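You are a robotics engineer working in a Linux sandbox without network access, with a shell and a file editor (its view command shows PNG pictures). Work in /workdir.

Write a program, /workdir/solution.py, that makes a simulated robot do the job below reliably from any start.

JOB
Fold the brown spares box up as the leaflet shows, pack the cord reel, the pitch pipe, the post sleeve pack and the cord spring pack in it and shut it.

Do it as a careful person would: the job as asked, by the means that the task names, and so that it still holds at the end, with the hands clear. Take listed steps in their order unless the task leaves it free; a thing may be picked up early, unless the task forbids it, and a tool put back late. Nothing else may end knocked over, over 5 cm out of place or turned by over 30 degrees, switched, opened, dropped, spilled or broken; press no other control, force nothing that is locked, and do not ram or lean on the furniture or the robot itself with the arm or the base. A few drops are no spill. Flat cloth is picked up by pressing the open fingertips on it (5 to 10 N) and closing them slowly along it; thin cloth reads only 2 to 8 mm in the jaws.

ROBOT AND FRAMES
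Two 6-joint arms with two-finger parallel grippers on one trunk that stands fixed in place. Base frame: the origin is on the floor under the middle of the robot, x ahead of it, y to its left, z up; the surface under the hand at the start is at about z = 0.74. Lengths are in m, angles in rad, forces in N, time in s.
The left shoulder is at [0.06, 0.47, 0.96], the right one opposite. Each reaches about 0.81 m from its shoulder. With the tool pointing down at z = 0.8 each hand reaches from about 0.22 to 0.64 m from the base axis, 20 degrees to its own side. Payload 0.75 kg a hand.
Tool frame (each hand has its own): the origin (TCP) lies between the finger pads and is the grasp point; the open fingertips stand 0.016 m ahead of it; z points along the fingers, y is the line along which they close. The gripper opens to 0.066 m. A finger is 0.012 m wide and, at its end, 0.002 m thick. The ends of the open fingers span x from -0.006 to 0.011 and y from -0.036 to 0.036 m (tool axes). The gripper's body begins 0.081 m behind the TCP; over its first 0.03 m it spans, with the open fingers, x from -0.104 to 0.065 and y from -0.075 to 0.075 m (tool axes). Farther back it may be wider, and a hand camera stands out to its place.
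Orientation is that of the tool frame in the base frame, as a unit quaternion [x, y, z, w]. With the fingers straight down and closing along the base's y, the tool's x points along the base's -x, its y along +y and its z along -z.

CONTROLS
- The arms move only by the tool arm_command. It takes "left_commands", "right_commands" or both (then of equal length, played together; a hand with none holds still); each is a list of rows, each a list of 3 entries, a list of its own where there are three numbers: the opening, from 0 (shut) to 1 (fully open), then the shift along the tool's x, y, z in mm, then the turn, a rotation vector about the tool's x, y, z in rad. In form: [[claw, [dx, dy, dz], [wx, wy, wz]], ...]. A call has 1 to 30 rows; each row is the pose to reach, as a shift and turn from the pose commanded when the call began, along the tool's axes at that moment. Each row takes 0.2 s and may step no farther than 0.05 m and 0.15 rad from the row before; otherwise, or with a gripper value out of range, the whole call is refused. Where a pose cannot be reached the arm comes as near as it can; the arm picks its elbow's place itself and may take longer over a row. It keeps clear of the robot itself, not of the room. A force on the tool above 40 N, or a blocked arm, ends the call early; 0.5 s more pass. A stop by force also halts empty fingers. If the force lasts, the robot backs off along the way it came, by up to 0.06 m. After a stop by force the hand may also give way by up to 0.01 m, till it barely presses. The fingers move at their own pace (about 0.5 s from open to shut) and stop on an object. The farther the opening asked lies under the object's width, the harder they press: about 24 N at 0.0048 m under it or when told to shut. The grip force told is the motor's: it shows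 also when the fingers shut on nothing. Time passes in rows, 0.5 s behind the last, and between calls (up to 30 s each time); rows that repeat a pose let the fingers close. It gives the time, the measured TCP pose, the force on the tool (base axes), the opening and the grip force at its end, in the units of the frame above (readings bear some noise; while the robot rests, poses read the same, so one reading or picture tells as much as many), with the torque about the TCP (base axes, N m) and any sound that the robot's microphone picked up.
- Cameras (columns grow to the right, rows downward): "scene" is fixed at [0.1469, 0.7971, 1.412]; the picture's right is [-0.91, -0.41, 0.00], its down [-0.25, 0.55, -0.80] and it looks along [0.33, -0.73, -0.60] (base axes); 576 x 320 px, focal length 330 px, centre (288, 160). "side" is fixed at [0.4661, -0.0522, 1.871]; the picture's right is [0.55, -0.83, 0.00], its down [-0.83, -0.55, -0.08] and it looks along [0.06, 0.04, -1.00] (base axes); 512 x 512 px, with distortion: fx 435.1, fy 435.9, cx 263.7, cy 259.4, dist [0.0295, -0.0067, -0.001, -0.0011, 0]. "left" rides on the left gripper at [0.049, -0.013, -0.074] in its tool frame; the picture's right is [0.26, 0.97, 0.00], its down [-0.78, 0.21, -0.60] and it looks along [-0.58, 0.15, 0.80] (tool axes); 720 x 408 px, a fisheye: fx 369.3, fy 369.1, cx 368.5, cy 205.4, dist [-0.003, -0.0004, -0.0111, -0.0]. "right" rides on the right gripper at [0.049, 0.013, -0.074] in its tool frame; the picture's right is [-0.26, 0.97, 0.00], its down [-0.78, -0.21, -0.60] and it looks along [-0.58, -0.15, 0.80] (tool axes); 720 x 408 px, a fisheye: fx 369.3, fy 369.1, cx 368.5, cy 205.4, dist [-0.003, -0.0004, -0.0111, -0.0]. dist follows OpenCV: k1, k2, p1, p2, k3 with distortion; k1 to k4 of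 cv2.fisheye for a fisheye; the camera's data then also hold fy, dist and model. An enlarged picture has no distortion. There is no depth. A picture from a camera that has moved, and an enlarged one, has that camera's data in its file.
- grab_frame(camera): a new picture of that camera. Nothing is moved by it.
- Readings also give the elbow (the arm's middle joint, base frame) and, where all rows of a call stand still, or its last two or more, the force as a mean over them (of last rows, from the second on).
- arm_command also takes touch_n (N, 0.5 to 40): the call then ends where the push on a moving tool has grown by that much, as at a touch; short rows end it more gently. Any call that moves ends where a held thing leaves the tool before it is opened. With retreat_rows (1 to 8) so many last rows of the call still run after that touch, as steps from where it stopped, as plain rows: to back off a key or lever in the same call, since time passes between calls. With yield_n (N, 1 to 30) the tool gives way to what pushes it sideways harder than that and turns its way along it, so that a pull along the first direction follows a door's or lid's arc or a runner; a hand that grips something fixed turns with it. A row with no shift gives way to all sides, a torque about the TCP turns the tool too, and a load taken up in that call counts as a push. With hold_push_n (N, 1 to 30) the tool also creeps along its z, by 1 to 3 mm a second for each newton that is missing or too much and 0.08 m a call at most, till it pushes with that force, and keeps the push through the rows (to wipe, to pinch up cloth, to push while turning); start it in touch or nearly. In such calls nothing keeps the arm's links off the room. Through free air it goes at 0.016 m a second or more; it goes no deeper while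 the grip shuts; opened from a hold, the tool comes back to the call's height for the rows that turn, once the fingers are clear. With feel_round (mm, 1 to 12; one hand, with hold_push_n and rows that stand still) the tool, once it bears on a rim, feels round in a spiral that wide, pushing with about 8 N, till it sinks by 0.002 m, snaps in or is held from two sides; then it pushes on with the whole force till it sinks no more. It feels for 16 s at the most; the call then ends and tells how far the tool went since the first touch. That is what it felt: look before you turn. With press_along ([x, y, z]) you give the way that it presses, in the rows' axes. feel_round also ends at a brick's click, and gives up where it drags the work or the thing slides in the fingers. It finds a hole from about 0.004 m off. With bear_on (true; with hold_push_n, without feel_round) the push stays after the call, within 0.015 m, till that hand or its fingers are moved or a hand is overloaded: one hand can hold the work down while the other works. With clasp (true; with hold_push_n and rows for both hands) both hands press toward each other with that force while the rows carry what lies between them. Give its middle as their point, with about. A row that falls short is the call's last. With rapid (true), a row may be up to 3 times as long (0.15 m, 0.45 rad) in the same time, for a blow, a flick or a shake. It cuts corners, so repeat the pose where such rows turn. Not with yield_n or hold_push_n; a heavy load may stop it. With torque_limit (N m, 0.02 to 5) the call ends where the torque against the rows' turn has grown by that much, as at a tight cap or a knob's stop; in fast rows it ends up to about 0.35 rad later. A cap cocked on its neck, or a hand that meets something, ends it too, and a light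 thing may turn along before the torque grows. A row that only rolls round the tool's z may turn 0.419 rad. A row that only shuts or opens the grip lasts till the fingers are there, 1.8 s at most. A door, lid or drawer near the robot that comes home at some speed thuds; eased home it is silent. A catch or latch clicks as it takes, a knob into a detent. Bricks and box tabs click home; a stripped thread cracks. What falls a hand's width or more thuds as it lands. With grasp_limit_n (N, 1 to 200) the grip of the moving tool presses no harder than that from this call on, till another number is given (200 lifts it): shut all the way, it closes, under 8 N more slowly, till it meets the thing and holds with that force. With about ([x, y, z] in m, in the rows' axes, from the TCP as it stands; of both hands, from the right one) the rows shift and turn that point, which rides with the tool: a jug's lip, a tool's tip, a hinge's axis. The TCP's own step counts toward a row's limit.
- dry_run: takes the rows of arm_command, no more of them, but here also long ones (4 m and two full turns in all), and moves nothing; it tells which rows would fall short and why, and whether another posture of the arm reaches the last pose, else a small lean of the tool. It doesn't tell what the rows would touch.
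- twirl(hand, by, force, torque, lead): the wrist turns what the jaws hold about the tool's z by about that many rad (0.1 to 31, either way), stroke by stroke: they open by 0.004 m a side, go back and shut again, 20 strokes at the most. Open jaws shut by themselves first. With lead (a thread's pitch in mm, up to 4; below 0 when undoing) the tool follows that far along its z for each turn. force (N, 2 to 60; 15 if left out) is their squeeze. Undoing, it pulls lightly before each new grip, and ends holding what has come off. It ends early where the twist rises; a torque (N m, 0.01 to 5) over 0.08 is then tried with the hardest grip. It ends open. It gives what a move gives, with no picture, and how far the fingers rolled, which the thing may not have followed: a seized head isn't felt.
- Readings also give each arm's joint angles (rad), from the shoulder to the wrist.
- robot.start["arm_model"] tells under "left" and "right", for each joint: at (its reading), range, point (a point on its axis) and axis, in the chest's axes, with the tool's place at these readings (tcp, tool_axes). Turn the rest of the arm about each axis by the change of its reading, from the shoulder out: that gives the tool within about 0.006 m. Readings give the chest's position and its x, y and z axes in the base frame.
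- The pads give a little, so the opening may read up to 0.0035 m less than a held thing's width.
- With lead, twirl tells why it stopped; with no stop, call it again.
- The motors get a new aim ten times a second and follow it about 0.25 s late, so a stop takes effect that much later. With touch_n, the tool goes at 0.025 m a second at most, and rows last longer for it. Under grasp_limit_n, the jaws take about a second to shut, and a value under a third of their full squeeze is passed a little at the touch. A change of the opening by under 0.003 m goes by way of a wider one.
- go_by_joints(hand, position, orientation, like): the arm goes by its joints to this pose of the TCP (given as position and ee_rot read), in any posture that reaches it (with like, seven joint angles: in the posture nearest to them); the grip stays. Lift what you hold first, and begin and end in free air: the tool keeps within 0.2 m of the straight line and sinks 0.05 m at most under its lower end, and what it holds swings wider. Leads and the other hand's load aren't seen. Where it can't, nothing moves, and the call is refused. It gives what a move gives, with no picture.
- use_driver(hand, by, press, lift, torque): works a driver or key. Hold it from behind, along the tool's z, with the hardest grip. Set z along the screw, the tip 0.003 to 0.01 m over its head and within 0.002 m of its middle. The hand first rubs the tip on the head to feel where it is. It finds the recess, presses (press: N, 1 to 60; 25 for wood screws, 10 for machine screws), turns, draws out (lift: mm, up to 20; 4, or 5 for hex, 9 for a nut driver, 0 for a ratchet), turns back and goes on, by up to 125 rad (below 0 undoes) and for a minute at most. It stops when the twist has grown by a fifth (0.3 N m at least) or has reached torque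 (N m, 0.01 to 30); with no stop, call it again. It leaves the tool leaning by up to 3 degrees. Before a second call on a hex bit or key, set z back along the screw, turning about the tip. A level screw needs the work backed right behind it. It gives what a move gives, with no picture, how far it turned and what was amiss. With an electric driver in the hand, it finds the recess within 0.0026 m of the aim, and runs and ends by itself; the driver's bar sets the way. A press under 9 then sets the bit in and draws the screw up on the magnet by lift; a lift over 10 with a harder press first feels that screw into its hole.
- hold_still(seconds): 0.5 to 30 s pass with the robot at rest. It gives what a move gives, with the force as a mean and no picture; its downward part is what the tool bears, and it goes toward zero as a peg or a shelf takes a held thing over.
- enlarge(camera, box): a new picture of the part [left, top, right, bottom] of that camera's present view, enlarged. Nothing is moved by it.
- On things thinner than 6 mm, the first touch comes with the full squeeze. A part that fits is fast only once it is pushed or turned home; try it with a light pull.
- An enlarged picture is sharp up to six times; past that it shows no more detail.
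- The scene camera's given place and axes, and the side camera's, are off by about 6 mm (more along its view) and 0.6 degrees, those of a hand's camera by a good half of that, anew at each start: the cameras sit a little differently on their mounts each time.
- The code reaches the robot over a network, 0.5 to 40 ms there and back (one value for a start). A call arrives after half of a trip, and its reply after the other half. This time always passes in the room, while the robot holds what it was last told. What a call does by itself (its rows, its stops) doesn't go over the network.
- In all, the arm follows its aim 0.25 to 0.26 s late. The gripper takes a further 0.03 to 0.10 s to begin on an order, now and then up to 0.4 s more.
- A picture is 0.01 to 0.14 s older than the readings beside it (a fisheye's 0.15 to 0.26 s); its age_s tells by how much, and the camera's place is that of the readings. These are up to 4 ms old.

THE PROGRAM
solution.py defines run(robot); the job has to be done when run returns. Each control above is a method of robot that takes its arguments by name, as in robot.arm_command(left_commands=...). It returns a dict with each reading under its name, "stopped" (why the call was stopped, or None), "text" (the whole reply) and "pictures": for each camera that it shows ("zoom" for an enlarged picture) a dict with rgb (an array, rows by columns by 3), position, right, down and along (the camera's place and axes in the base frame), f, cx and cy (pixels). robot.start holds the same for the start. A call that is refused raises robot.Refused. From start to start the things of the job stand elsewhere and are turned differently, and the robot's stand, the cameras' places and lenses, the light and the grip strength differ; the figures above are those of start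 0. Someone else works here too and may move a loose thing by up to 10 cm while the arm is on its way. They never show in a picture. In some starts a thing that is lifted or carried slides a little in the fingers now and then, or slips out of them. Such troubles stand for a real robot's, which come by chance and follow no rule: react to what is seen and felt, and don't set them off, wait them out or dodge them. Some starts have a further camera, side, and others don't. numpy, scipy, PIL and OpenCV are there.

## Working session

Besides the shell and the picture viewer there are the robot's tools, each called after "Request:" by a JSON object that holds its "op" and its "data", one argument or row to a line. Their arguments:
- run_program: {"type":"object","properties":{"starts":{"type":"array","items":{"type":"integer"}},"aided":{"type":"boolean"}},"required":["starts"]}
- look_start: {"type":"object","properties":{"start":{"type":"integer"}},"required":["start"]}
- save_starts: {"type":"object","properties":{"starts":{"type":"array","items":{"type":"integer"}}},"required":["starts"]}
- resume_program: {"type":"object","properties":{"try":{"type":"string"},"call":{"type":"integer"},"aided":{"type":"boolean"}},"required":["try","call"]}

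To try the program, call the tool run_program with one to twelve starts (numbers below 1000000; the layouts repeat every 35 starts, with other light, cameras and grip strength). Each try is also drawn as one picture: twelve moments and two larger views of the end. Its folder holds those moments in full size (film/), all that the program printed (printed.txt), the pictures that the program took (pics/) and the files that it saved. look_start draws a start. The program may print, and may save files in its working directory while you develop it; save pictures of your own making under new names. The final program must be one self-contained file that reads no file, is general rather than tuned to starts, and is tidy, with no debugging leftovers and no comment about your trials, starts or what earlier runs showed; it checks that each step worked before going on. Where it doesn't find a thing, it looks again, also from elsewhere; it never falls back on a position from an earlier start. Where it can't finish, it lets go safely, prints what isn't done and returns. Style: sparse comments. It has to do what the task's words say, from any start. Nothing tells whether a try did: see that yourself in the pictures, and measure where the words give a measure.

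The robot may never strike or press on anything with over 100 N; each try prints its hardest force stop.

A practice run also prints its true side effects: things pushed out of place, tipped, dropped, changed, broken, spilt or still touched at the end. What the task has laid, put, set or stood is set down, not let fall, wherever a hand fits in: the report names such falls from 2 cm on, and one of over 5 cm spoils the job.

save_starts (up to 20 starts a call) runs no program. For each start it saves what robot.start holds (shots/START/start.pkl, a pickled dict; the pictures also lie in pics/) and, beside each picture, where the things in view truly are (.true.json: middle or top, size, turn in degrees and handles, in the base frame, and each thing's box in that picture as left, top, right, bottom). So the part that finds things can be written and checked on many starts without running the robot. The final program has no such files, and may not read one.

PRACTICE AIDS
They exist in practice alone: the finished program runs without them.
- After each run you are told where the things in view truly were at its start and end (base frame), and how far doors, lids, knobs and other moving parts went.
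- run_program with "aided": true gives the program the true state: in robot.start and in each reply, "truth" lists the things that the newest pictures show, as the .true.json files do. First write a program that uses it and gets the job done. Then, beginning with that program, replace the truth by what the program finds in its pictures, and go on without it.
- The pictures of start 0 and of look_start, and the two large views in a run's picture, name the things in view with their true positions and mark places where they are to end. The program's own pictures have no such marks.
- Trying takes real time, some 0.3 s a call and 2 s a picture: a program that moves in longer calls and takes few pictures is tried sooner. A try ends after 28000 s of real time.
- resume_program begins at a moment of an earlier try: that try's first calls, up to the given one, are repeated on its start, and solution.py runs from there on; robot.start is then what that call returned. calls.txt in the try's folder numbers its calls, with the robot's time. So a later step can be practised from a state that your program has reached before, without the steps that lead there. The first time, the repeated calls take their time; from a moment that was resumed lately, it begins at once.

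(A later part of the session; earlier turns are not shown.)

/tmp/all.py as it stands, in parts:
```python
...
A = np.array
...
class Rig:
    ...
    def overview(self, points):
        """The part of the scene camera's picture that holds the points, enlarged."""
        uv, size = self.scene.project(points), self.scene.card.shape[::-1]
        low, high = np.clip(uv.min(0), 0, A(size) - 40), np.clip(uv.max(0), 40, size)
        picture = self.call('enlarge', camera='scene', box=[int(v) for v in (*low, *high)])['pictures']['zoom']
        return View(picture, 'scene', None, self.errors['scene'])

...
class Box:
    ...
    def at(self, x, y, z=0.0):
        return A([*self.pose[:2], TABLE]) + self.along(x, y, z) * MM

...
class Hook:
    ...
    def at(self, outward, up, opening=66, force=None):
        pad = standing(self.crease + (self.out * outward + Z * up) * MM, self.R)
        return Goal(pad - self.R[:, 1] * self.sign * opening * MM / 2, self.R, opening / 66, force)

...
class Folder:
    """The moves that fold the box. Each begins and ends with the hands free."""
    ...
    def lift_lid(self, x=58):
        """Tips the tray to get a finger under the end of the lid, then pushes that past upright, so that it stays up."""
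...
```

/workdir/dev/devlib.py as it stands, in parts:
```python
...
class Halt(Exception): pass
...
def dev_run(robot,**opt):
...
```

```bash
cd /workdir; cat dev/devlib.py sum.sh top.sh logs.sh fk.sh dev/sub.py; ls runs | tail -20; ls runs/078_start1 | head -60
```

```text
import glob,sys,pickle,time,os,traceback
SRC=os.environ.get('SRC','/workdir/src')
exec(compile(''.join(open(f).read() for f in sorted(glob.glob(SRC+'/*.py'))),'/tmp/all.py','exec'))
from scipy.spatial import cKDTree
np.set_printoptions(precision=4,suppress=True,linewidth=200)
OPT=dict(trust=False,pics=False,notes=True,stop=None,skip=0)
def r1(v,n=1): return str(np.round(A(v,float),n).tolist()).replace(',','')
class Spy:
    def __init__(s,robot,n=0): s.r=robot; s.start=robot.start; s.Refused=robot.Refused; s.n=n; s.truth={}; s.fresh=set(); s.clock=0; s.note(robot.start)
    def note(s,r):
        if r.get('truth'): s.fresh=set()
        for t in r.get('truth') or []:
            k=t['name'].replace('brown spares box ',''); s.truth[k]=t; s.fresh.add(k)
        for l in r.get('text','').split('\n'):
            if l and not(l.startswith(('left','right','clock','chest','taken','stops so far')) and 'short' not in l or 'times; it has' in l): print('   >>',s.n,l[:200])
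        if 'clock' in r: s.clock=r['clock']
    def __getattr__(s,name):
        def f(**k):
            s.n+=1; r=getattr(s.r,name)(**k); s.note(r); return r
        return f
LONG={'right side':'side','left side':'side','right front ear':'front_ear','left front ear':'front_ear','right back ear':'back_ear','left back ear':'back_ear','front wall':'front_wall','wall top':'wall_top','inner wall':'inner_wall','back wall':'back_wall','lid':'lid','lid flap':'flap','right lid wing':'wing','left lid wing':'wing'}
def short(n): return ''.join(w[0] for w in n.split('_')).upper() if '_' in n and n not in('front_wall','far_wing') else {'front_wall':'FRONT','far_wing':'FWG'}.get(n,n)
def true_angles(rig,mirror,fresh=True):
    out={}
    for k,t in rig.robot.truth.items():
        if k in LONG and(not fresh or k in rig.robot.fresh):
            pre=('far_' if(mirror>0)==k.startswith('right') else 'near_') if k.startswith(('left','right')) else ''
            out[pre+LONG[k]]=t['now']
    return out
def true_pose(rig):
    T=rig.robot.truth; t=T['brown spares box']; yaw=rad(t['yaw'])
    ks=[k for k in('lid flap','lid','back wall','front wall') if k in rig.robot.fresh and abs(T[k]['pivot'][2]-0.7415)<0.002]
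    if ks:
        k=ks[0]; d=(A(T[k]['pivot'])-t['centre'])*(-1 if k=='front wall' else 1); y2=np.arctan2(d[1],d[0])-np.pi/2
        if abs(wrap(y2-yaw))<rad(0.8): yaw+=np.clip(wrap(y2-yaw),-rad(0.5),rad(0.5))
    return A([*t['centre'][:2],yaw])
def aided(rig): return 'brown spares box' in getattr(rig.robot,'truth',{})
def pose_err(rig,box):
    e=box.pose-true_pose(rig); e[2]=wrap(e[2]); return e*[1000,1000,57.3]
def plain(v): return(v.name,{k:x for k,x in v.data.items()},None if v.arm is None else v.motors)
def unplain(p,errors):
    arm=None
    if p[2] is not None: arm=Arm(p[0]); arm.motors=p[2]
    return View(p[1],p[0],arm,errors[p[0]])
def dump(self,kind,views,**extra):
    rig=self.rig
    if aided(rig): extra.update(true=true_pose(rig),angles=true_angles(rig,self.box.mirror),old=true_angles(rig,self.box.mirror,False),items={n:rig.robot.truth.get(n) for n,_,_ in ITEMS})
    V=[(n,{**d,'rgb':cv2.imencode('.webp',d['rgb'],[cv2.IMWRITE_WEBP_QUALITY,101])[1]},m) for n,d,m in map(plain,views)]
    pickle.dump(dict(views=V,errors=rig.errors,state=self.box.state,mirror=self.box.mirror,todo=self.todo,sight={a.name:a.sight is True or cv2.imencode('.png',a.sight*np.uint8(255))[1] for a in rig.arms},**extra),open(f'{kind}_{rig.robot.n:04d}.pk','wb'))
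def load(path):
    d=pickle.load(open(path,'rb')); d['views']=[unplain((n,{**p,'rgb':cv2.imdecode(p['rgb'],1)},m),d['errors']) for n,p,m in d['views']]
    for v in d['views']:
        if v.arm and v.name in d.get('sight',{}): v.arm.sight=d['sight'][v.name] is True or cv2.imdecode(d['sight'][v.name],0)>0
    d['box']=Box(d['state'],d['mirror']); return d
def _note(self,tag,arm,cam='scene',pic=False,shape=None):
    if not OPT['notes'] or isinstance(self.rig,Rehearsal): return
    rig=self.rig; box=self.box; p=box.local(arm.pose[0]); e=p-box.local(arm.aim[0]); more=''
    if pic and OPT['pics']: rig.overview(arm.pose[0]+A(list(product(*[(-.09,.09)]*3))))
    elif cam and OPT['pics'] and aided(rig): rig.call('grab_frame',camera='scene')
    if OPT['pics'] and aided(rig) and(cam or pic): more=' '.join(f'{short(k)}={v:.0f}' for k,v in true_angles(rig,box.mirror).items() if abs(v-box[k])>2.5)+' d'+r1(-pose_err(rig,box))
    print(f'    [{rig.robot.n}] {tag}: p',r1(p,0),'err',r1(e),'F',r1(box.local(box.at(0,0)+arm.felt*MM),0),'w %.1f N %.0f'%(arm.width*1000,arm.squeeze),more)
def _note_near(self,views):
    b,res=exactly(views,self.box); d=self.box.local(b.at(0,0))
    print(f'    [{self.rig.robot.n}] near: misfit {misfit(views,self.box):.3f} shift',r1([*d[:2],np.degrees(b.pose[2]-self.box.pose[2])]),len(res))
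    dump(self,'near',views)
def _note_cal(self,views,misses):
    rig=self.rig; print(f'  [{rig.robot.n}] cal n={len(misses)} med={np.median(misses):.2f}',r1(self.box.pose,3),'err '+r1(pose_err(rig,self.box)) if aided(rig) else '')
    for n,e in rig.errors.items(): print('     ',n,r1(e*1000,0))
    dump(self,'cal',views)
def _note_fit(self,views,loose,misses):
    rig=self.rig; b=self.box; T=true_angles(rig,b.mirror) if aided(rig) else {}
    names=[n for n in PANELS if n in loose or abs(T.get(n,b[n])-b[n])>5]
    print(f'  [{rig.robot.n}] t={rig.robot.clock:.0f} fit',r1([b.pose[0]*1000,b.pose[1]*1000,np.degrees(b.pose[2])]),'err '+r1(pose_err(rig,b)) if aided(rig) else '',' '.join(f'{short(n)}={b[n]:.0f}'+(f'({T[n]:.0f})' if n in T else '') for n in names),f'n={np.sum(misses<1.5)}/{len(misses)} mis={misfit(views,b):.3f}')
    dump(self,'fit',views,loose=loose,before=self.__dict__.get('before'))
    if OPT['trust'] and T:
        bad={n:a for n,a in T.items() if abs(a-b[n])>7 and n not in('wall_top','inner_wall')}
        if bad: print('     TRUTH used for',list(bad)); self.box=b.bent(**bad)
        if np.abs(pose_err(rig,b)*[1,1,3]).max()>9: print('     TRUTH used for pose'); e=pose_err(rig,b)/[1000,1000,57.3]; self.box=self.box.placed(b.pose-e)
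def _note_failed(self,f): print(f'  [{self.rig.robot.n}] FAILED:',f)
def _note_item(self,tag,item,yaw=None):
    T=getattr(self.rig.robot,'truth',{}).get(item.name); s=''
    if yaw is not None:
        s=r1(item.p[:2],3)
        if T: s+=' err '+r1([*(item.p-T['centre'])[:2]*1000,np.degrees(wrap(2*(item.yaw-rad(T['yaw'])))/2)*(not item.round)])+f" tilt {T['tilt']}"
    if yaw is not None or OPT['notes']: print(f'    [{self.rig.robot.n}] {tag}',s)
def _sees(self,box,arms):
    views=[self.look(a) for a in arms]; _note_near(self.job,views); return misfit(views,box)<0.06
Rig.sees=_sees
Folder.note=_note; Job.note_cal=_note_cal; Job.note_fit=_note_fit; Job.note_failed=_note_failed; Packer.note_item=_note_item
_settle,_find=Rig.settle,Item.find
def settle(self,*arms,**k):
    before=[(a.way.copy(),a.aim_q-a.q,np.linalg.norm(a.pose[0]-a.aim[0])) for a in arms]; _settle(self,*arms,**k)
    with open('settle.txt','a') as f:
        for a,(w,m,e) in zip(arms,before): print(self.robot.n,a.side,*np.round(np.r_[a.aim_q,w,m*1000,e*1000,np.linalg.norm(a.pose[0]-a.aim[0])*1000],2),file=f)
def find(self,views):
    ok=_find(self,views); job=OPT.get('job')
    if job:
        if len(views)==1: dump(job,'item',views,item=self.name)
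        if ok: job.note_item(f'{self.name} found ({self.score:.2f})',self,0)
        else: print('    ',self.name,'not found in',len(views),round(self.score,2))
    return ok
Rig.settle,Item.find=settle,find
class Halt(Exception): pass
def checkpoint(job,what):
    rig=job.rig; r=rig.robot
    w=watched(rig)
    if w: print('        ',w)
    print(f'[{r.n}] t={r.clock:.0f} real={time.time()-T0:.0f} {what}')
    if isinstance(r,Spy) and not isinstance(r.r,Fake):
        sc=rig.scene; rig.robot=None; rig.scene=plain(sc)
        pickle.dump((job,r.n,r.truth),open(f'state_{r.n:04d}.pkl','wb')); rig.robot=r; rig.scene=sc
    if OPT['stop'] and OPT['stop'] in what: raise Halt()
_repeat,_handle,_measure=Job.attempt,Job.handle,Job.measure
def repeat(self,what,action,*a,**k):
    def act():
        if not isinstance(self.rig,Rehearsal): checkpoint(self,what)
        action()
    return _repeat(self,what,act,*a,**k)
def handle(self,item,what,action,done):
    def act(): checkpoint(self,what); action()
    return _handle(self,item,what,act,done)
def measure(self,*a,**k):
    self.before=self.box.state; return _measure(self,*a,**k)
Job.attempt,Job.handle,Job.measure=repeat,handle,measure
T0=time.time()
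def resumed(robot):
    best=[]
    for f in sorted(glob.glob('/workdir/runs/*/state_*.pkl'),reverse=True):
        job,n,truth=pickle.load(open(f,'rb'))
        if sum(np.abs(a.chain(a.motors)[0]-robot.start[a.name+'_position']).sum() for a in job.rig.arms)<0.002 and abs(job.__dict__.get('clock',robot.start['clock'])-robot.start['clock'])<12:
            print('resumed',f); job.rig.robot=Spy(robot,n); job.rig.robot.truth={**truth,**job.rig.robot.truth}; job.rig.scene=unplain(job.rig.scene,job.rig.errors); return job
    raise RuntimeError('no state')
_cp=checkpoint
def checkpoint(job,what): job.clock=job.rig.robot.clock; _cp(job,what)
def dev_run(robot,**opt):
    OPT.update(opt); out=sys.stdout; sys.stdout=open('log.txt','w',buffering=1); end='done'
    job=resumed(robot) if robot.start['clock']>3 else Job(Spy(robot))
    OPT['job']=job.rig.job=job; parts=['begin','fold_tray','fold_lid','pack','shut']
    try:
        if OPT.get('first'): OPT['first'](job)
        for p in parts[parts.index(job.__dict__.get('part','begin')):]: job.part=p; getattr(job,p)()
        checkpoint(job,'END')
    except Halt: end='halted'
    except (Failed,robot.Refused) as f: end=f'not done: {job.todo} ({f})'; traceback.print_exc(limit=-2,file=sys.stdout); job.rig.let_go(job.free_height())
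    except Exception: end='crash'; traceback.print_exc(file=sys.stdout)
    print(end,f't={job.rig.robot.clock:.0f} real={time.time()-T0:.0f}'); print(end,file=out)

def _grid(x,y,z,step=14):
    ax=[np.linspace(a,b,max(2,int(np.ceil((b-a)/step))+1)) for a,b in(x,y,z)]
    P=np.stack(np.meshgrid(*ax,indexing='ij'),-1); m=np.ones(P.shape[:3],bool); m[1:-1,1:-1,1:-1]=False
    return P[m]*MM
DBODY=np.vstack([_grid((-25,22),(-75,75),(-130,-97)),_grid((-107,-55),(-22,22),(-145,-105)),_grid((-55,-25),(-15,15),(-150,-120)),_grid((27,62),(-30,30),(-125,-88)),_grid((-28,25),(-30,30),(-235,-130),20)])
def hand_cloud(arm,q,grip):
    p,R=arm.tip(q); o=grip*33; F=[]
    for d in(0,12,25,40,55,75,97):
        w=6+min(d,60)*0.3; t=2+min(d,75)*0.38
        for s in(-1,1):
            for x in(-w,0,w): F+=[(x,s*(o+d*0.08),-d),(x,s*(o+t),-d)]
    P=np.vstack([A(F)*MM,DBODY])@R.T+p
    pts=arm.chain(q)[2]; e,w=pts[2],pts[3]; ax=unit(w-e); u=unit(cross(ax,Z)); v=cross(ax,u)
    return np.vstack([P,A([e+(w-e)*s+0.035*(u*np.cos(a)+v*np.sin(a)) for s in np.linspace(0,1.08,12) for a in np.arange(6)*np.pi/3])])
def _cloud():
    K,P=[],[]
    for k,(_,_,_,o) in enumerate(PANELS.values()):
        o=A(o,np.float32)
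        for x in np.arange(o[:,0].min(),o[:,0].max()+6,6):
            for y in np.arange(o[:,1].min(),o[:,1].max()+6,6):
                if cv2.pointPolygonTest(o,(float(x),float(y)),True)>-1.5: K.append(k); P.append((x,y,1.5))
    return A(K),A(P)
CLOUD=_cloud()
def watched(rig):
    w=rig.__dict__.get('watch',{}); rig.watch={}
    return ' '.join(f'{k}={v*1000:.0f}' for k,v in w.items())
_play,_swing=Rig.play,Rig.swing
def _watched(self,rows,**k):
    w=self.__dict__.setdefault('watch',{}); job=self.__dict__.get('job')
    T=cKDTree(job.box.points(*CLOUD)) if self.__dict__.get('swinging') and job and job.box else None
    for i in range(len(next(iter(rows.values())))):
        C={a:hand_cloud(a,rows[a][i][4],rows[a][i][2]) if a in rows else hand_cloud(a,a.aim_q,a.grip) for a in self.arms}
        P=np.vstack(list(C.values()))
        for key,val in(('handsS' if self.__dict__.get('swinging') else 'hands',cKDTree(C[self.left]).query(C[self.right],distance_upper_bound=0.2)[0].min()),('plat',np.hypot(np.maximum(P[:,0]-0.18,0),np.maximum(P[:,2]-0.833,0)).min()),
                       ('-foot',-(P[:,0]-(P[:,2]-TABLE)*0.45)[np.abs(P[:,1])<0.4].max(initial=0)),('low',min(c[84:,2].min() for c in C.values())-TABLE),('elbow',min(rows[a][i][4][2] for a in rows)/10),('q4',min(rows[a][i][4][4] for a in rows)/10),
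                       ('box',min(T.query(C[a],distance_upper_bound=0.2)[0].min() for a in rows) if T else 9)):
            w[key]=min(w.get(key,0.999),val)
    return _play(self,rows,**k)
def _swung(self,*a,**k):
    self.swinging=True
    try: return _swing(self,*a,**k)
    finally: self.swinging=False
class Fake:
    Refused=RuntimeError
    def __init__(s,start):
        s.arms={n:Arm(n) for n in('left','right')}; s.cmd={}; s.g={}; s.n=0; s.t=0
        for n,a in s.arms.items(): s.cmd[n]=(A(start[n+'_position']),Rotation.from_quat(start[n+'_ee_rot']).as_matrix()); s.g[n]=1
        s.start={**s.reply(),'pictures':start['pictures']}
    def reply(s):
        r={'stopped':None,'text':'','clock':s.t}
        for n,a in s.arms.items():
            p,R=s.cmd[n]; q=a.solve(p+R@TIP,R)
            if q is None: q=s.__dict__[n]
            s.__dict__[n]=q; j=np.insert(q*a.signs,2,0)
            r.update({n+'_position':p,n+'_ee_rot':Rotation.from_matrix(R).as_quat(),n+'_joint angles':j,n+'_grip_width':max(0.003,s.g[n]*0.066) if abs(s.g[n]*66-39)>0.1 else 0.044,n+'_contact_force':[0,0,0]})
        return r
    def arm_command(s,**k):
        for n in s.arms:
            if n+'_commands' in k:
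                rows=k[n+'_commands']; g,d,w=rows[-1]; p,R=s.cmd[n]; s.cmd[n]=(p+R@A(d)*MM,R@rot(w)); s.g[n]=g
        s.t+=0.5+0.2*len(rows)
        return s.reply()
    def go_by_joints(s,**k): return s.reply()
def draw(v,box,e=None):
    im=v.data['rgb'][:,:,::-1].copy()
    for c in np.split(v.project(box.outlines()),np.flatnonzero(np.diff(CORNERS[0]))+1): cv2.polylines(im,[(c*16).astype(np.int32)],True,(255,255,0),1,cv2.LINE_AA,4)
    if e is not None:
        for p in e.uv: cv2.circle(im,(int(p[0]*16),int(p[1]*16)),24,(0,0,255),-1,cv2.LINE_AA,4)
    return im
def classes(v):
    cl=v.data['rgb'][:,:,::-1]//3; cl[v.pale]=255; cl[v.card]=(0,140,255); cl[v.table]=(0,120,0); return cl
# sum.sh dirs...: failures and ends of runs
for d in "$@"; do echo "== $d"; grep -h "FAILED\|^not done\|^done\|crash\|^halted\|Error" $d/log.txt | grep -v "^devlib" | sed 's/ (the readings.*//; s/; the commanded.*//; s/^ *//' | cut -c1-150; done
# top.sh dirs...: the steps, fits and failures of runs
for d in "$@"; do echo "== $d"; grep -v "^    \[.*: p \|^      *\(left\|right\|scene\) \[\|width \|near: \|^  File\|^    [a-z]\|^Traceback\|\^^" $d/log.txt | sed 's/\.0\b//g; s/^ *//; s/ real=[0-9]*//; s/ tilt 0//; s/; the commanded.*//; s/stopped in row/row/; s/the held thing //' | cut -c1-${W:-140}; done
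# logs.sh n [width]: logs of the last n runs
for d in $(ls -d /workdir/runs/* | tail -$1); do echo "== $d"; cut -c1-${2:-170} $d/log.txt | sed 's/\.0\b//g; s/^ *//' ; done
cat src/*.py > /tmp/all.py; python3 dev/fakerun.py "$@" 2>&1 | awk '/^\[|^start/{printf "\n%s",$0;next}{printf " |%s",$0}' | sed 's/  */ /g; s/real=[0-9]* //; s/ elbow=[0-9]*//; s/ low=[0-9]*//'; echo
def sub(f,a,b,n=1):
    f='/workdir/'+f if f[0]!='/' else f
    s=open(f).read(); assert s.count(a)>=1,(f,a); assert n==0 or s.count(a)==1,('many',f,a); open(f,'w').write(s.replace(a,b))
072_start5
072_start7
073_start19
073_start5
074_start0
074_start18
074_start19
074_start5
075_start18
076_start5
077_start1
077_start10
077_start2
077_start3
078_start1
078_start2
078_start3
078_start4
078_start6
078_start7
cal_0033.pk
cal_0119.pk
calls.txt
film
film.png
fit_0082.pk
fit_0100.pk
fit_0141.pk
fit_0161.pk
fit_0179.pk
fit_0196.pk
fit_0211.pk
fit_0230.pk
fit_0251.pk
fit_0280.pk
fit_0293.pk
fit_0312.pk
fit_0332.pk
fit_0358.pk
fit_0380.pk
fit_0397.pk
fit_0421.pk
fit_0439.pk
fit_0459.pk
fit_0484.pk
fit_0506.pk
fit_0526.pk
fit_0548.pk
item_0036.pk
item_0054.pk
log.txt
near_0070.pk
near_0090.pk
near_0127.pk
near_0147.pk
near_0169.pk
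near_0186.pk
near_0201.pk
near_0219.pk
near_0239.pk
near_0259.pk
near_0287.pk
near_0301.pk
near_0320.pk
near_0339.pk
near_0367.pk
near_0387.pk
near_0402.pk
near_0430.pk
near_0449.pk
near_0465.pk
near_0493.pk
near_0516.pk
near_0529.pk
pics
printed.txt
settle.txt
solution.py
state_0033.pkl
state_0051.pkl
```

```bash
cd /workdir; ./top.sh runs/078_start1 | sed -n 1,75p; ls runs/078_start1/state_*; cat runs/078_start1/printed.txt | head -30
```

```text
== runs/078_start1
[33] cal n=2390 med=0.19 [0.4 0.018 2.836] err [-0.4 -1.1 -0]
[33] cord reel found (5.13) [0.616 0.273] err [-3 0 0]
[33] pitch pipe found (6.65) [0.296 0.276] err [-1 -3 -0]
[33] post sleeve pack found (3.89) [0.534 -0.271] err [-1.6 -0.5 -0]
[33] cord spring pack found (4.33) [0.557 -0.367] err [-2.4 -0.2 1]
[33] t=40 setting the post sleeve pack aside
[36] post sleeve pack found (0.57) [0.535 -0.272] err [-1 -1.6 0]
[51] t=80 setting the cord reel aside
[54] cord reel found (0.94) [0.618 0.27] err [-0.5 -2.9 0]
[65] t=99 moving the box into reach
[82] t=119 fit [419.4 26.3 172.5] err [-0.6 -0.7 -0]  n=645/656 mis=0.001
[82] t=119 moving the box into reach
[100] t=138 fit [419.2 28.2 177.3] err [-0.8 -0.8 -0.2]  n=640/644 mis=0.001
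[119] cal n=1947 med=0.17 [0.418 0.029 3.094] err [-1.7 -0.1 -0]
[119] t=161 lifting the far side
[141] t=193 fit [418.6 29.7 176.2] err [-1.4 -0.3 -0] FS=11 n=632/640 mis=0.001
[141] t=193 lifting the near side
[161] t=221 fit [420.6 30.3 177.4] err [-1.4 0.3 -0.1] NS=10 n=624/633 mis=0.001
[161] t=221 moving the box into reach
[179] t=240 fit [417.1 48.4 181.6] err [-1.9 0.4 -0.1]  n=623/629 mis=0.001
[179] t=240 folding the far side up
[196] t=269 fit [416.9 49 181.9] err [-2.1 -0 0.3] FS=88(89) FFE=-30(-30) FBE=-30(-30) n=654/675 mis=0.001
[196] t=269 folding the near side up
[211] t=297 fit [418.1 50 181.9] err [-1.9 -0 -0.2] NS=92(92) NFE=-36(-36) NBE=-36(-36) n=655/698 mis=0.002
[211] t=297 folding the far front ear in
[230] t=328 fit [418.3 50.2 181.9] err [-1.7 0.2 -0.2] FFE=94(92) n=640/701 mis=0.002
[230] t=328 folding the near front ear in
[251] t=369 fit [419.5 51.6 181.9] err [-2.5 0.6 0.3] NFE=94(93) n=594/650 mis=0.001
[251] t=369 rolling the front wall over
>> 269 row 2 (left hand): left the tool
>> 273 heard: click, click
[280] t=413 fit [424.9 54.6 181.1] err [-2.1 -0.4 0.2] FRONT=90(90) WT=90(80) IW=90(99) n=583/681 mis=0.001
[280] t=413 pressing the tabs home
[293] t=426 fit [425.1 54.4 181] err [-1.9 -0.6 -0.2]  n=577/696 mis=0.001
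[293] t=426 folding the far back ear in
[312] t=457 fit [424.2 54.6 181] err [-1.8 -0.4 -0.2] FBE=96(95) n=589/687 mis=0.001
[312] t=457 folding the near back ear in
[332] t=501 fit [426.4 55.7 181.4] err [-1.6 -0.3 -0.1] NBE=94(94) n=541/649 mis=0.002
[332] t=501 lifting the lid
[358] t=546 fit [425.8 56.8 181.6] err [-3.2 -0.2 -0.4] BW=3 lid=20(20) flap=0 n=501/597 mis=0.002
[358] t=546 folding the back ears further in
[367] FAILED: the box has moved
[380] t=573 fit [426.9 57.2 181.2] err [-1.1 0.2 -0.1]  n=538/645 mis=0.002
[380] t=573 folding the back ears further in
[397] t=610 fit [428.5 57.9 181.4] err [-1.5 -0.1 -0.1] NBE=92(98) n=542/642 mis=0.013
[397] t=610 lifting the lid
[421] t=652 fit [426.4 58.2 181.3] err [-3.6 0.2 -0] BW=3 lid=18(18) flap=1 NBE=92(98) n=520/617 mis=0.002
[421] t=652 folding the back ears further in
[439] t=683 fit [426.3 58.4 180.5] err [-1.7 0.4 -0.5] FBE=92(99) n=541/685 mis=0.002
[439] t=683 folding the back ears further in
[459] t=723 fit [428.5 59.4 181] err [-1.5 0.4 -0.3] FBE=92(99) NBE=92(99) n=535/651 mis=0.010
[459] t=723 lifting the lid
[484] t=766 fit [426.2 58.8 181.5] err [-2.8 -0.2 0] BW=3 lid=18(18) flap=0 NBE=92(99) n=489/579 mis=0.002
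[484] t=766 folding the back ears further in
[493] FAILED: the box has moved
[506] t=794 fit [427.2 59.3 181.1] err [-1.8 0.3 -0.2] FBE=92(99) n=540/643 mis=0.002
[506] t=794 folding the back ears further in
[526] t=834 fit [428.7 61.4 181.8] err [-2.3 0.4 0.2] FBE=92(99) NBE=92(99) n=564/671 mis=0.011
[526] t=834 lifting the lid
[548] t=874 fit [427.3 60 182.3] err [-2.7 -0 0.3] BW=3 lid=17(17) flap=0 NBE=92(99) n=471/568 mis=0.002
devlib.Failed: it did not stay as it was put
not done: lifting the lid (it did not stay as it was put) t=879
runs/078_start1/state_0033.pkl
runs/078_start1/state_0051.pkl
runs/078_start1/state_0065.pkl
runs/078_start1/state_0082.pkl
runs/078_start1/state_0119.pkl
runs/078_start1/state_0141.pkl
runs/078_start1/state_0161.pkl
runs/078_start1/state_0179.pkl
runs/078_start1/state_0196.pkl
runs/078_start1/state_0211.pkl
runs/078_start1/state_0230.pkl
runs/078_start1/state_0251.pkl
runs/078_start1/state_0280.pkl
runs/078_start1/state_0293.pkl
runs/078_start1/state_0312.pkl
runs/078_start1/state_0332.pkl
runs/078_start1/state_0358.pkl
runs/078_start1/state_0380.pkl
runs/078_start1/state_0397.pkl
runs/078_start1/state_0421.pkl
runs/078_start1/state_0439.pkl
runs/078_start1/state_0459.pkl
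runs/078_start1/state_0484.pkl
runs/078_start1/state_0506.pkl
runs/078_start1/state_0526.pkl
not done: lifting the lid (it did not stay as it was put)
```

```bash
cd /workdir; cat dev/show.py; sed -n '/\[332\]/,/\[380\]/p' runs/078_start1/log.txt | cut -c1-170
```

```text
"""show.py file... : views cropped round the box, true angles drawn (-r raw, -e estimate)"""
import sys; sys.path.insert(0,'/workdir/dev')
from devlib import *
rows=[]; W=int(os.environ.get('W',620)); H=int(os.environ.get('H',400))
for f in [a for a in sys.argv[1:] if a[0]!='-']:
    d=load(f); b=d['box']
    if '-e' not in sys.argv and 'angles' in d: b=b.bent(**d['old'])
    ims=[]
    for v in d['views'][:3]:
        im=v.data['rgb'][:,:,::-1].copy() if '-r' in sys.argv else classes(v) if '-c' in sys.argv else draw(v,b)
        P=b.outlines() if '-t' not in sys.argv else A([b.at(x,y,z) for x in(-110,110) for y in(-110,110) for z in(0,55)])
        uv=v.project(P); lo=np.clip(uv.min(0)-15,0,None).astype(int); hi=np.clip(uv.max(0)+15,lo+20,None).astype(int)
        c=im[lo[1]:hi[1],lo[0]:hi[0]]
        if c.size==0: c=im
        k=min(W/c.shape[1],H/c.shape[0]); c=cv2.resize(c,None,fx=k,fy=k,interpolation=cv2.INTER_CUBIC); o=np.zeros((H,W,3),np.uint8); o[:c.shape[0],:c.shape[1]]=c[:H,:W]; ims.append(o)
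    rows.append(np.hstack(ims+[ims[0]*0]*(3-len(ims))))
cv2.imwrite('/workdir/v/a.png',np.vstack(rows))
  [332] t=501 fit [426.4 55.7 181.4] err [-1.6 -0.3 -0.1] NBE=94(94) n=541/649 mis=0.002
[332] t=501 real=1027 lifting the lid
    [339] near: misfit 0.002 shift [0.6 1.2 0.1] 23
    [340] side taken: p [96.0 -35.0 33.0] err [-0.1 0.6 4.3] F [-0.0 -0.0 0.0] w 1.8 N 33 
    [344] tipped: p [82.0 -36.0 86.0] err [1.1 0.1 4.4] F [9.0 7.0 -4.0] w 1.8 N 33 
    [349] steep: p [59.0 40.0 224.0] err [1.0 -1.8 -0.4] F [-6.0 5.0 0.0] w 0.0 N 24 
  [358] t=546 fit [425.8 56.8 181.6] err [-3.2 -0.2 -0.4] BW=3 lid=20(20) flap=0 n=501/597 mis=0.002
[358] t=546 real=1111 folding the back ears further in
    [367] near: misfit 0.094 shift [-0.1 -0.9 -0.7] 3
  [367] FAILED: the box has moved
  [380] t=573 fit [426.9 57.2 181.2] err [-1.1 0.2 -0.1]  n=538/645 mis=0.002
```

```bash
cd /workdir; cat > solution.py <<'EOF'
import sys; sys.path.insert(0,'/workdir/dev')
from devlib import *
import devlib
def first(job):
    rig=job.rig
    def show(tag):
        T=rig.robot.truth
        for k in T:
            if k in ('back wall','lid','right back ear','left back ear','right side','left side','lid flap','brown spares box'):
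                print(tag,k,{a:b for a,b in T[k].items() if a not in('name','box')})
    old=devlib.Folder.note
    def note(self,tag,arm,**k):
        old(self,tag,arm,**k)
        if tag in('tipped','steep') and not isinstance(self.rig,Rehearsal):
            rig.overview(A([job.box.at(x,y,z) for x in(-120,120) for y in(40,190) for z in(0,90)])); show(tag)
            b=job.box
            P=A([b.at(x,y,z) for x in(-120,120) for y in(40,190) for z in(0,90)])
    devlib.Folder.note=note
    rig.overview(A([job.box.at(x,y,z) for x in(-120,120) for y in(40,190) for z in(0,90)])); show('before')
    job.lift_lid()
    rig.overview(A([job.box.at(x,y,z) for x in(-120,120) for y in(40,190) for z in(0,90)])); show('after')
    raise Halt()
def run(robot): dev_run(robot,trust=False,pics=True,notes=True,first=first)
EOF
cat src/*.py > /tmp/all.py
```

```text
(no output)
```

Request:
{"op": "resume_program", "data": {
  "try": "078_start1",
  "call": 332,
  "aided": true
}}

```text
start 1: the program ran to its end; ended at 541 s after 27 calls; force stops 0; side effects: none; picture: runs/079_start1/film.png
truly, at the start (base frame, m): brown spares box middle [0.4, 0.019, 0.741], turned 162.0 degrees; cord reel middle [0.619, 0.273, 0.751], turned 154.0 degrees; brown spares box inside top [0.4, 0.018, 0.743], turned 162.0 degrees; pitch pipe middle [0.297, 0.279, 0.749], turned -164.0 degrees; post sleeve pack middle [0.536, -0.27, 0.75], turned -69.0 degrees; cord spring pack middle [0.559, -0.367, 0.749], turned 108.0 degrees; brown spares box right front ear middle [0.318, 0.163, 0.741], turned to -0.0 degrees (shut 90.0, open 0.0); brown spares box wall top middle [0.443, 0.154, 0.741], turned to -0.0 degrees (shut 90.0, open 0.0); brown spares box inner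 wall middle [0.451, 0.181, 0.741], turned to -0.0 degrees (shut 90.0, open 0.0); brown spares box front wall middle [0.434, 0.126, 0.741], turned to -0.0 degrees (shut 90.0, open 0.0); brown spares box right side middle [0.284, 0.056, 0.741], turned to 0.0 degrees (shut 90.0, open 0.0); brown spares box right back ear middle [0.25, -0.051, 0.741], turned to 0.0 degrees (shut 90.0, open 0.0); brown spares box left front ear middle [0.55, 0.09, 0.741], turned to -0.0 degrees (shut 90.0, open 0.0); brown spares box right lid wing middle [0.227, -0.159, 0.741], turned to 0.0 degrees (shut 90.0, open 0.0); brown spares box back wall middle [0.366, -0.088, 0.741], turned to -0.0 degrees (shut 90.0, open 0.0); brown spares box lid middle [0.334, -0.19, 0.741], turned to 0.0 degrees (shut 90.0, open 0.0)
truly, at the end (base frame, m): brown spares box middle [0.428, 0.057, 0.741], turned -179.0 degrees; cord reel middle [0.559, 0.299, 0.751], turned 155.0 degrees; brown spares box inside top [0.428, 0.055, 0.743], turned -179.0 degrees; pitch pipe middle [0.297, 0.279, 0.749], turned -164.0 degrees; post sleeve pack middle [0.484, -0.432, 0.75], turned -87.0 degrees; cord spring pack middle [0.559, -0.367, 0.749], turned 108.0 degrees; brown spares box left side middle [0.524, 0.059, 0.767], turned to 90.4 degrees (shut 90.0, open 0.0); brown spares box left front ear middle [0.493, 0.142, 0.767], turned to 89.6 degrees (shut 90.0, open 0.0); brown spares box wall top middle [0.426, 0.14, 0.793], turned to 88.1 degrees (shut 90.0, open 0.0); brown spares box inner wall middle [0.426, 0.136, 0.768], turned to 91.1 degrees (shut 90.0, open 0.0); brown spares box front wall middle [0.426, 0.144, 0.767], turned to 89.4 degrees (shut 90.0, open 0.0); brown spares box left back ear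 middle [0.497, -0.022, 0.767], turned to 94.7 degrees (shut 90.0, open 0.0); brown spares box lid flap middle [0.435, -0.256, 0.8], turned to 1.2 degrees (shut 90.0, open 0.0); brown spares box right front ear middle [0.359, 0.138, 0.767], turned to 89.6 degrees (shut 90.0, open 0.0); brown spares box back wall middle [0.43, -0.056, 0.742], turned to 0.6 degrees (shut 90.0, open 0.0); brown spares box right side middle [0.331, 0.054, 0.767], turned to 90.6 degrees (shut 90.0, open 0.0)
truly, parts that move: brown spares box right front ear turns from 90 (shut) to 0 (open) degrees: -0 at the start, -68.7 to 159.4 on the way, 89.6 at the end; brown spares box wall top turns from 90 (shut) to 0 (open) degrees: -0 at the start, -0 to 98.2 on the way, 88.1 at the end; brown spares box inner wall turns from 90 (shut) to 0 (open) degrees: -0 at the start, -0 to 112.5 on the way, 91.1 at the end; brown spares box front wall turns from 90 (shut) to 0 (open) degrees: -0 at the start, -0 to 90.6 on the way, 89.4 at the end; brown spares box right side turns from 90 (shut) to 0 (open) degrees: 0 at the start, 0 to 158 on the way, 90.6 at the end; brown spares box right back ear turns from 90 (shut) to 0 (open) degrees: 0 at the start, -68.7 to 160.8 on the way, 93.9 at the end; brown spares box left front ear turns from 90 (shut) to 0 (open) degrees: -0 at the start, -64.4 to 157.8 on the way, 89.6 at the end; brown spares box right lid wing turns from 90 (shut) to 0 (open) degrees: 0 at the start, 0 to 0.2 on the way, 0.2 at the end
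halted
```

```bash
cd /workdir; cut -c1-330 runs/079_start1/log.txt; ls runs/079_start1/pics
```

```text
resumed /workdir/runs/078_start1/state_0332.pkl
before brown spares box {'centre': [0.428, 0.056, 0.741], 'size': [0.193, 0.173, 0.003], 'yaw': -179.0, 'tilt': 0, 'foot_top_z': [0.74, 0.743]}
before right side {'centre': [0.332, 0.053, 0.767], 'moves': 'turns', 'axis': [-0.02, 1.0, 0.0], 'pivot': [0.332, 0.053, 0.741], 'now': 90.7, 'shut_open': [90.0, 0.0]}
before right back ear {'centre': [0.363, -0.027, 0.767], 'handles': [[0.384, -0.025, 0.762]], 'moves': 'turns', 'axis': [0.01, 0.0, 1.0], 'pivot': [0.334, -0.03, 0.768], 'now': 94.0, 'shut_open': [90.0, 0.0]}
before back wall {'centre': [0.431, -0.056, 0.742], 'moves': 'turns', 'axis': [-1.0, -0.02, 0.0], 'pivot': [0.43, -0.031, 0.741], 'now': 0.0, 'shut_open': [90.0, 0.0]}
before lid {'centre': [0.434, -0.163, 0.742], 'moves': 'turns', 'axis': [-1.0, -0.02, 0.0], 'pivot': [0.432, -0.082, 0.742], 'now': -0.1, 'shut_open': [90.0, 0.0]}
before lid flap {'centre': [0.428, -0.274, 0.742], 'handles': [[0.429, -0.288, 0.742]], 'moves': 'turns', 'axis': [-1.0, -0.03, 0.0], 'pivot': [0.428, -0.253, 0.741], 'now': 0.2, 'shut_open': [90.0, 0.0]}
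before left back ear {'centre': [0.498, -0.023, 0.766], 'handles': [[0.476, -0.022, 0.756]], 'moves': 'turns', 'axis': [0.02, 0.0, -1.0], 'pivot': [0.526, -0.025, 0.768], 'now': 94.8, 'shut_open': [90.0, 0.0]}
before left side {'centre': [0.524, 0.058, 0.767], 'moves': 'turns', 'axis': [0.02, -1.0, 0.0], 'pivot': [0.525, 0.058, 0.741], 'now': 91.3, 'shut_open': [90.0, 0.0]}
    [338] near: misfit 0.002 shift [-0.5 -1.3 0.3] 21
    [340] side taken: p [97.0 -36.0 29.0] err [0.2 -0.0 0.2] F [-4.0 -4.0 3.0] w 1.8 N 33  d[1.6 0.3 -0.4]
    [345] tipped: p [83.0 -37.0 86.0] err [1.5 -1.5 4.6] F [9.0 5.0 -4.0] w 1.8 N 34  d[-1.4 0.3 0.6]
tipped brown spares box {'centre': [0.425, 0.056, 0.775], 'size': [0.193, 0.173, 0.003], 'yaw': -178.0, 'tilt': 15, 'foot_top_z': [0.747, 0.802]}
tipped right side {'centre': [0.333, 0.053, 0.769], 'moves': 'turns', 'axis': [-0.02, 1.0, 0.0], 'pivot': [0.332, 0.053, 0.743], 'now': 90.7, 'shut_open': [90.0, 0.0]}
tipped right back ear {'centre': [0.363, -0.027, 0.768], 'handles': [[0.385, -0.025, 0.764]], 'moves': 'turns', 'axis': [0.02, 0.0, 1.0], 'pivot': [0.335, -0.03, 0.77], 'now': 94.0, 'shut_open': [90.0, 0.0]}
tipped back wall {'centre': [0.431, -0.057, 0.743], 'moves': 'turns', 'axis': [-1.0, -0.02, 0.01], 'pivot': [0.431, -0.031, 0.742], 'now': 0.1, 'shut_open': [90.0, 0.0]}
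tipped lid {'centre': [0.431, -0.163, 0.777], 'moves': 'turns', 'axis': [-0.96, -0.03, -0.26], 'pivot': [0.429, -0.081, 0.776], 'now': -0.1, 'shut_open': [90.0, 0.0]}
tipped lid flap {'centre': [0.433, -0.265, 0.778], 'handles': [[0.434, -0.279, 0.778]], 'moves': 'turns', 'axis': [-0.96, -0.03, -0.26], 'pivot': [0.433, -0.244, 0.778], 'now': 0.2, 'shut_open': [90.0, 0.0]}
tipped left back ear {'centre': [0.486, -0.022, 0.817], 'handles': [[0.468, -0.021, 0.801]], 'moves': 'turns', 'axis': [0.28, 0.0, -0.96], 'pivot': [0.513, -0.024, 0.826], 'now': 94.8, 'shut_open': [90.0, 0.0]}
tipped left side {'centre': [0.511, 0.059, 0.825], 'moves': 'turns', 'axis': [0.03, -1.0, 0.01], 'pivot': [0.518, 0.059, 0.8], 'now': 90.9, 'shut_open': [90.0, 0.0]}
    [352] steep: p [59.0 42.0 224.0] err [1.2 0.1 -1.1] F [-6.0 5.0 0.0] w 0.0 N 24  d[-0.4 2.3 -0.0]
steep brown spares box {'centre': [0.426, 0.058, 0.743], 'size': [0.193, 0.173, 0.003], 'yaw': -179.0, 'tilt': 1, 'foot_top_z': [0.74, 0.746]}
steep right side {'centre': [0.331, 0.055, 0.77], 'moves': 'turns', 'axis': [-0.02, 1.0, 0.0], 'pivot': [0.33, 0.055, 0.744], 'now': 90.6, 'shut_open': [90.0, 0.0]}
steep right back ear {'centre': [0.361, -0.025, 0.769], 'handles': [[0.383, -0.023, 0.764]], 'moves': 'turns', 'axis': [0.03, 0.0, 1.0], 'pivot': [0.332, -0.028, 0.771], 'now': 93.9, 'shut_open': [90.0, 0.0]}
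steep back wall {'centre': [0.429, -0.055, 0.743], 'moves': 'turns', 'axis': [-1.0, -0.02, 0.02], 'pivot': [0.428, -0.029, 0.743], 'now': 0.3, 'shut_open': [90.0, 0.0]}
steep lid {'centre': [0.43, -0.15, 0.794], 'moves': 'turns', 'axis': [-1.0, -0.02, 0.02], 'pivot': [0.428, -0.078, 0.756], 'now': 13.0, 'shut_open': [90.0, 0.0]}
steep lid flap {'centre': [0.433, -0.24, 0.842], 'handles': [[0.434, -0.252, 0.849]], 'moves': 'turns', 'axis': [-1.0, -0.02, 0.02], 'pivot': [0.433, -0.222, 0.832], 'now': 2.4, 'shut_open': [90.0, 0.0]}
steep left back ear {'centre': [0.496, -0.022, 0.767], 'handles': [[0.474, -0.02, 0.757]], 'moves': 'turns', 'axis': [-0.01, 0.0, -1.0], 'pivot': [0.525, -0.023, 0.768], 'now': 94.7, 'shut_open': [90.0, 0.0]}
steep left side {'centre': [0.523, 0.06, 0.767], 'moves': 'turns', 'axis': [0.02, -1.0, 0.0], 'pivot': [0.523, 0.06, 0.741], 'now': 90.5, 'shut_open': [90.0, 0.0]}
after brown spares box {'centre': [0.428, 0.057, 0.741], 'size': [0.193, 0.173, 0.003], 'yaw': -179.0, 'tilt': 0, 'foot_top_z': [0.74, 0.743]}
after right side {'centre': [0.331, 0.054, 0.767], 'moves': 'turns', 'axis': [-0.02, 1.0, 0.0], 'pivot': [0.331, 0.054, 0.741], 'now': 90.6, 'shut_open': [90.0, 0.0]}
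after right back ear {'centre': [0.361, -0.025, 0.769], 'handles': [[0.383, -0.023, 0.764]], 'moves': 'turns', 'axis': [0.03, 0.0, 1.0], 'pivot': [0.332, -0.028, 0.771], 'now': 93.9, 'shut_open': [90.0, 0.0]}
after back wall {'centre': [0.43, -0.056, 0.742], 'moves': 'turns', 'axis': [-1.0, -0.02, 0.0], 'pivot': [0.43, -0.03, 0.741], 'now': 0.6, 'shut_open': [90.0, 0.0]}
after lid {'centre': [0.43, -0.15, 0.794], 'moves': 'turns', 'axis': [-1.0, -0.02, 0.02], 'pivot': [0.428, -0.078, 0.756], 'now': 13.0, 'shut_open': [90.0, 0.0]}
after lid flap {'centre': [0.435, -0.256, 0.8], 'handles': [[0.435, -0.269, 0.804]], 'moves': 'turns', 'axis': [-1.0, -0.02, 0.0], 'pivot': [0.435, -0.236, 0.793], 'now': 1.2, 'shut_open': [90.0, 0.0]}
after left back ear {'centre': [0.497, -0.022, 0.767], 'handles': [[0.476, -0.021, 0.756]], 'moves': 'turns', 'axis': [0.01, 0.0, -1.0], 'pivot': [0.526, -0.024, 0.768], 'now': 94.7, 'shut_open': [90.0, 0.0]}
after left side {'centre': [0.524, 0.059, 0.767], 'moves': 'turns', 'axis': [0.02, -1.0, 0.0], 'pivot': [0.524, 0.059, 0.741], 'now': 90.4, 'shut_open': [90.0, 0.0]}
halted t=541 real=529
375_zoom.json
375_zoom.png
376_zoom.json
376_zoom.png
381_left.json
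381_left.png
383_scene.json
383_scene.png
388_zoom.json
388_zoom.png
389_zoom.json
389_zoom.png
395_scene.json
395_scene.png
396_zoom.json
396_zoom.png
402_zoom.json
402_zoom.png
```

```bash
cd /workdir; python3 -c "
import cv2,numpy as np
fs=['376_zoom','389_zoom','395_scene','396_zoom','402_zoom']
ims=[]
for f in fs:
    im=cv2.imread(f'runs/079_start1/pics/{f}.png'); k=min(640/im.shape[1],440/im.shape[0]); im=cv2.resize(im,None,fx=k,fy=k,interpolation=cv2.INTER_CUBIC); o=np.zeros((440,640,3),np.uint8); o[:im.shape[0],:im.shape[1]]=im[:440,:640]; ims.append(o)
ims.append(ims[0]*0)
cv2.imwrite('v/a.png',np.vstack([np.hstack(ims[:3]),np.hstack(ims[3:])]))"
```

```text
(no output)
```

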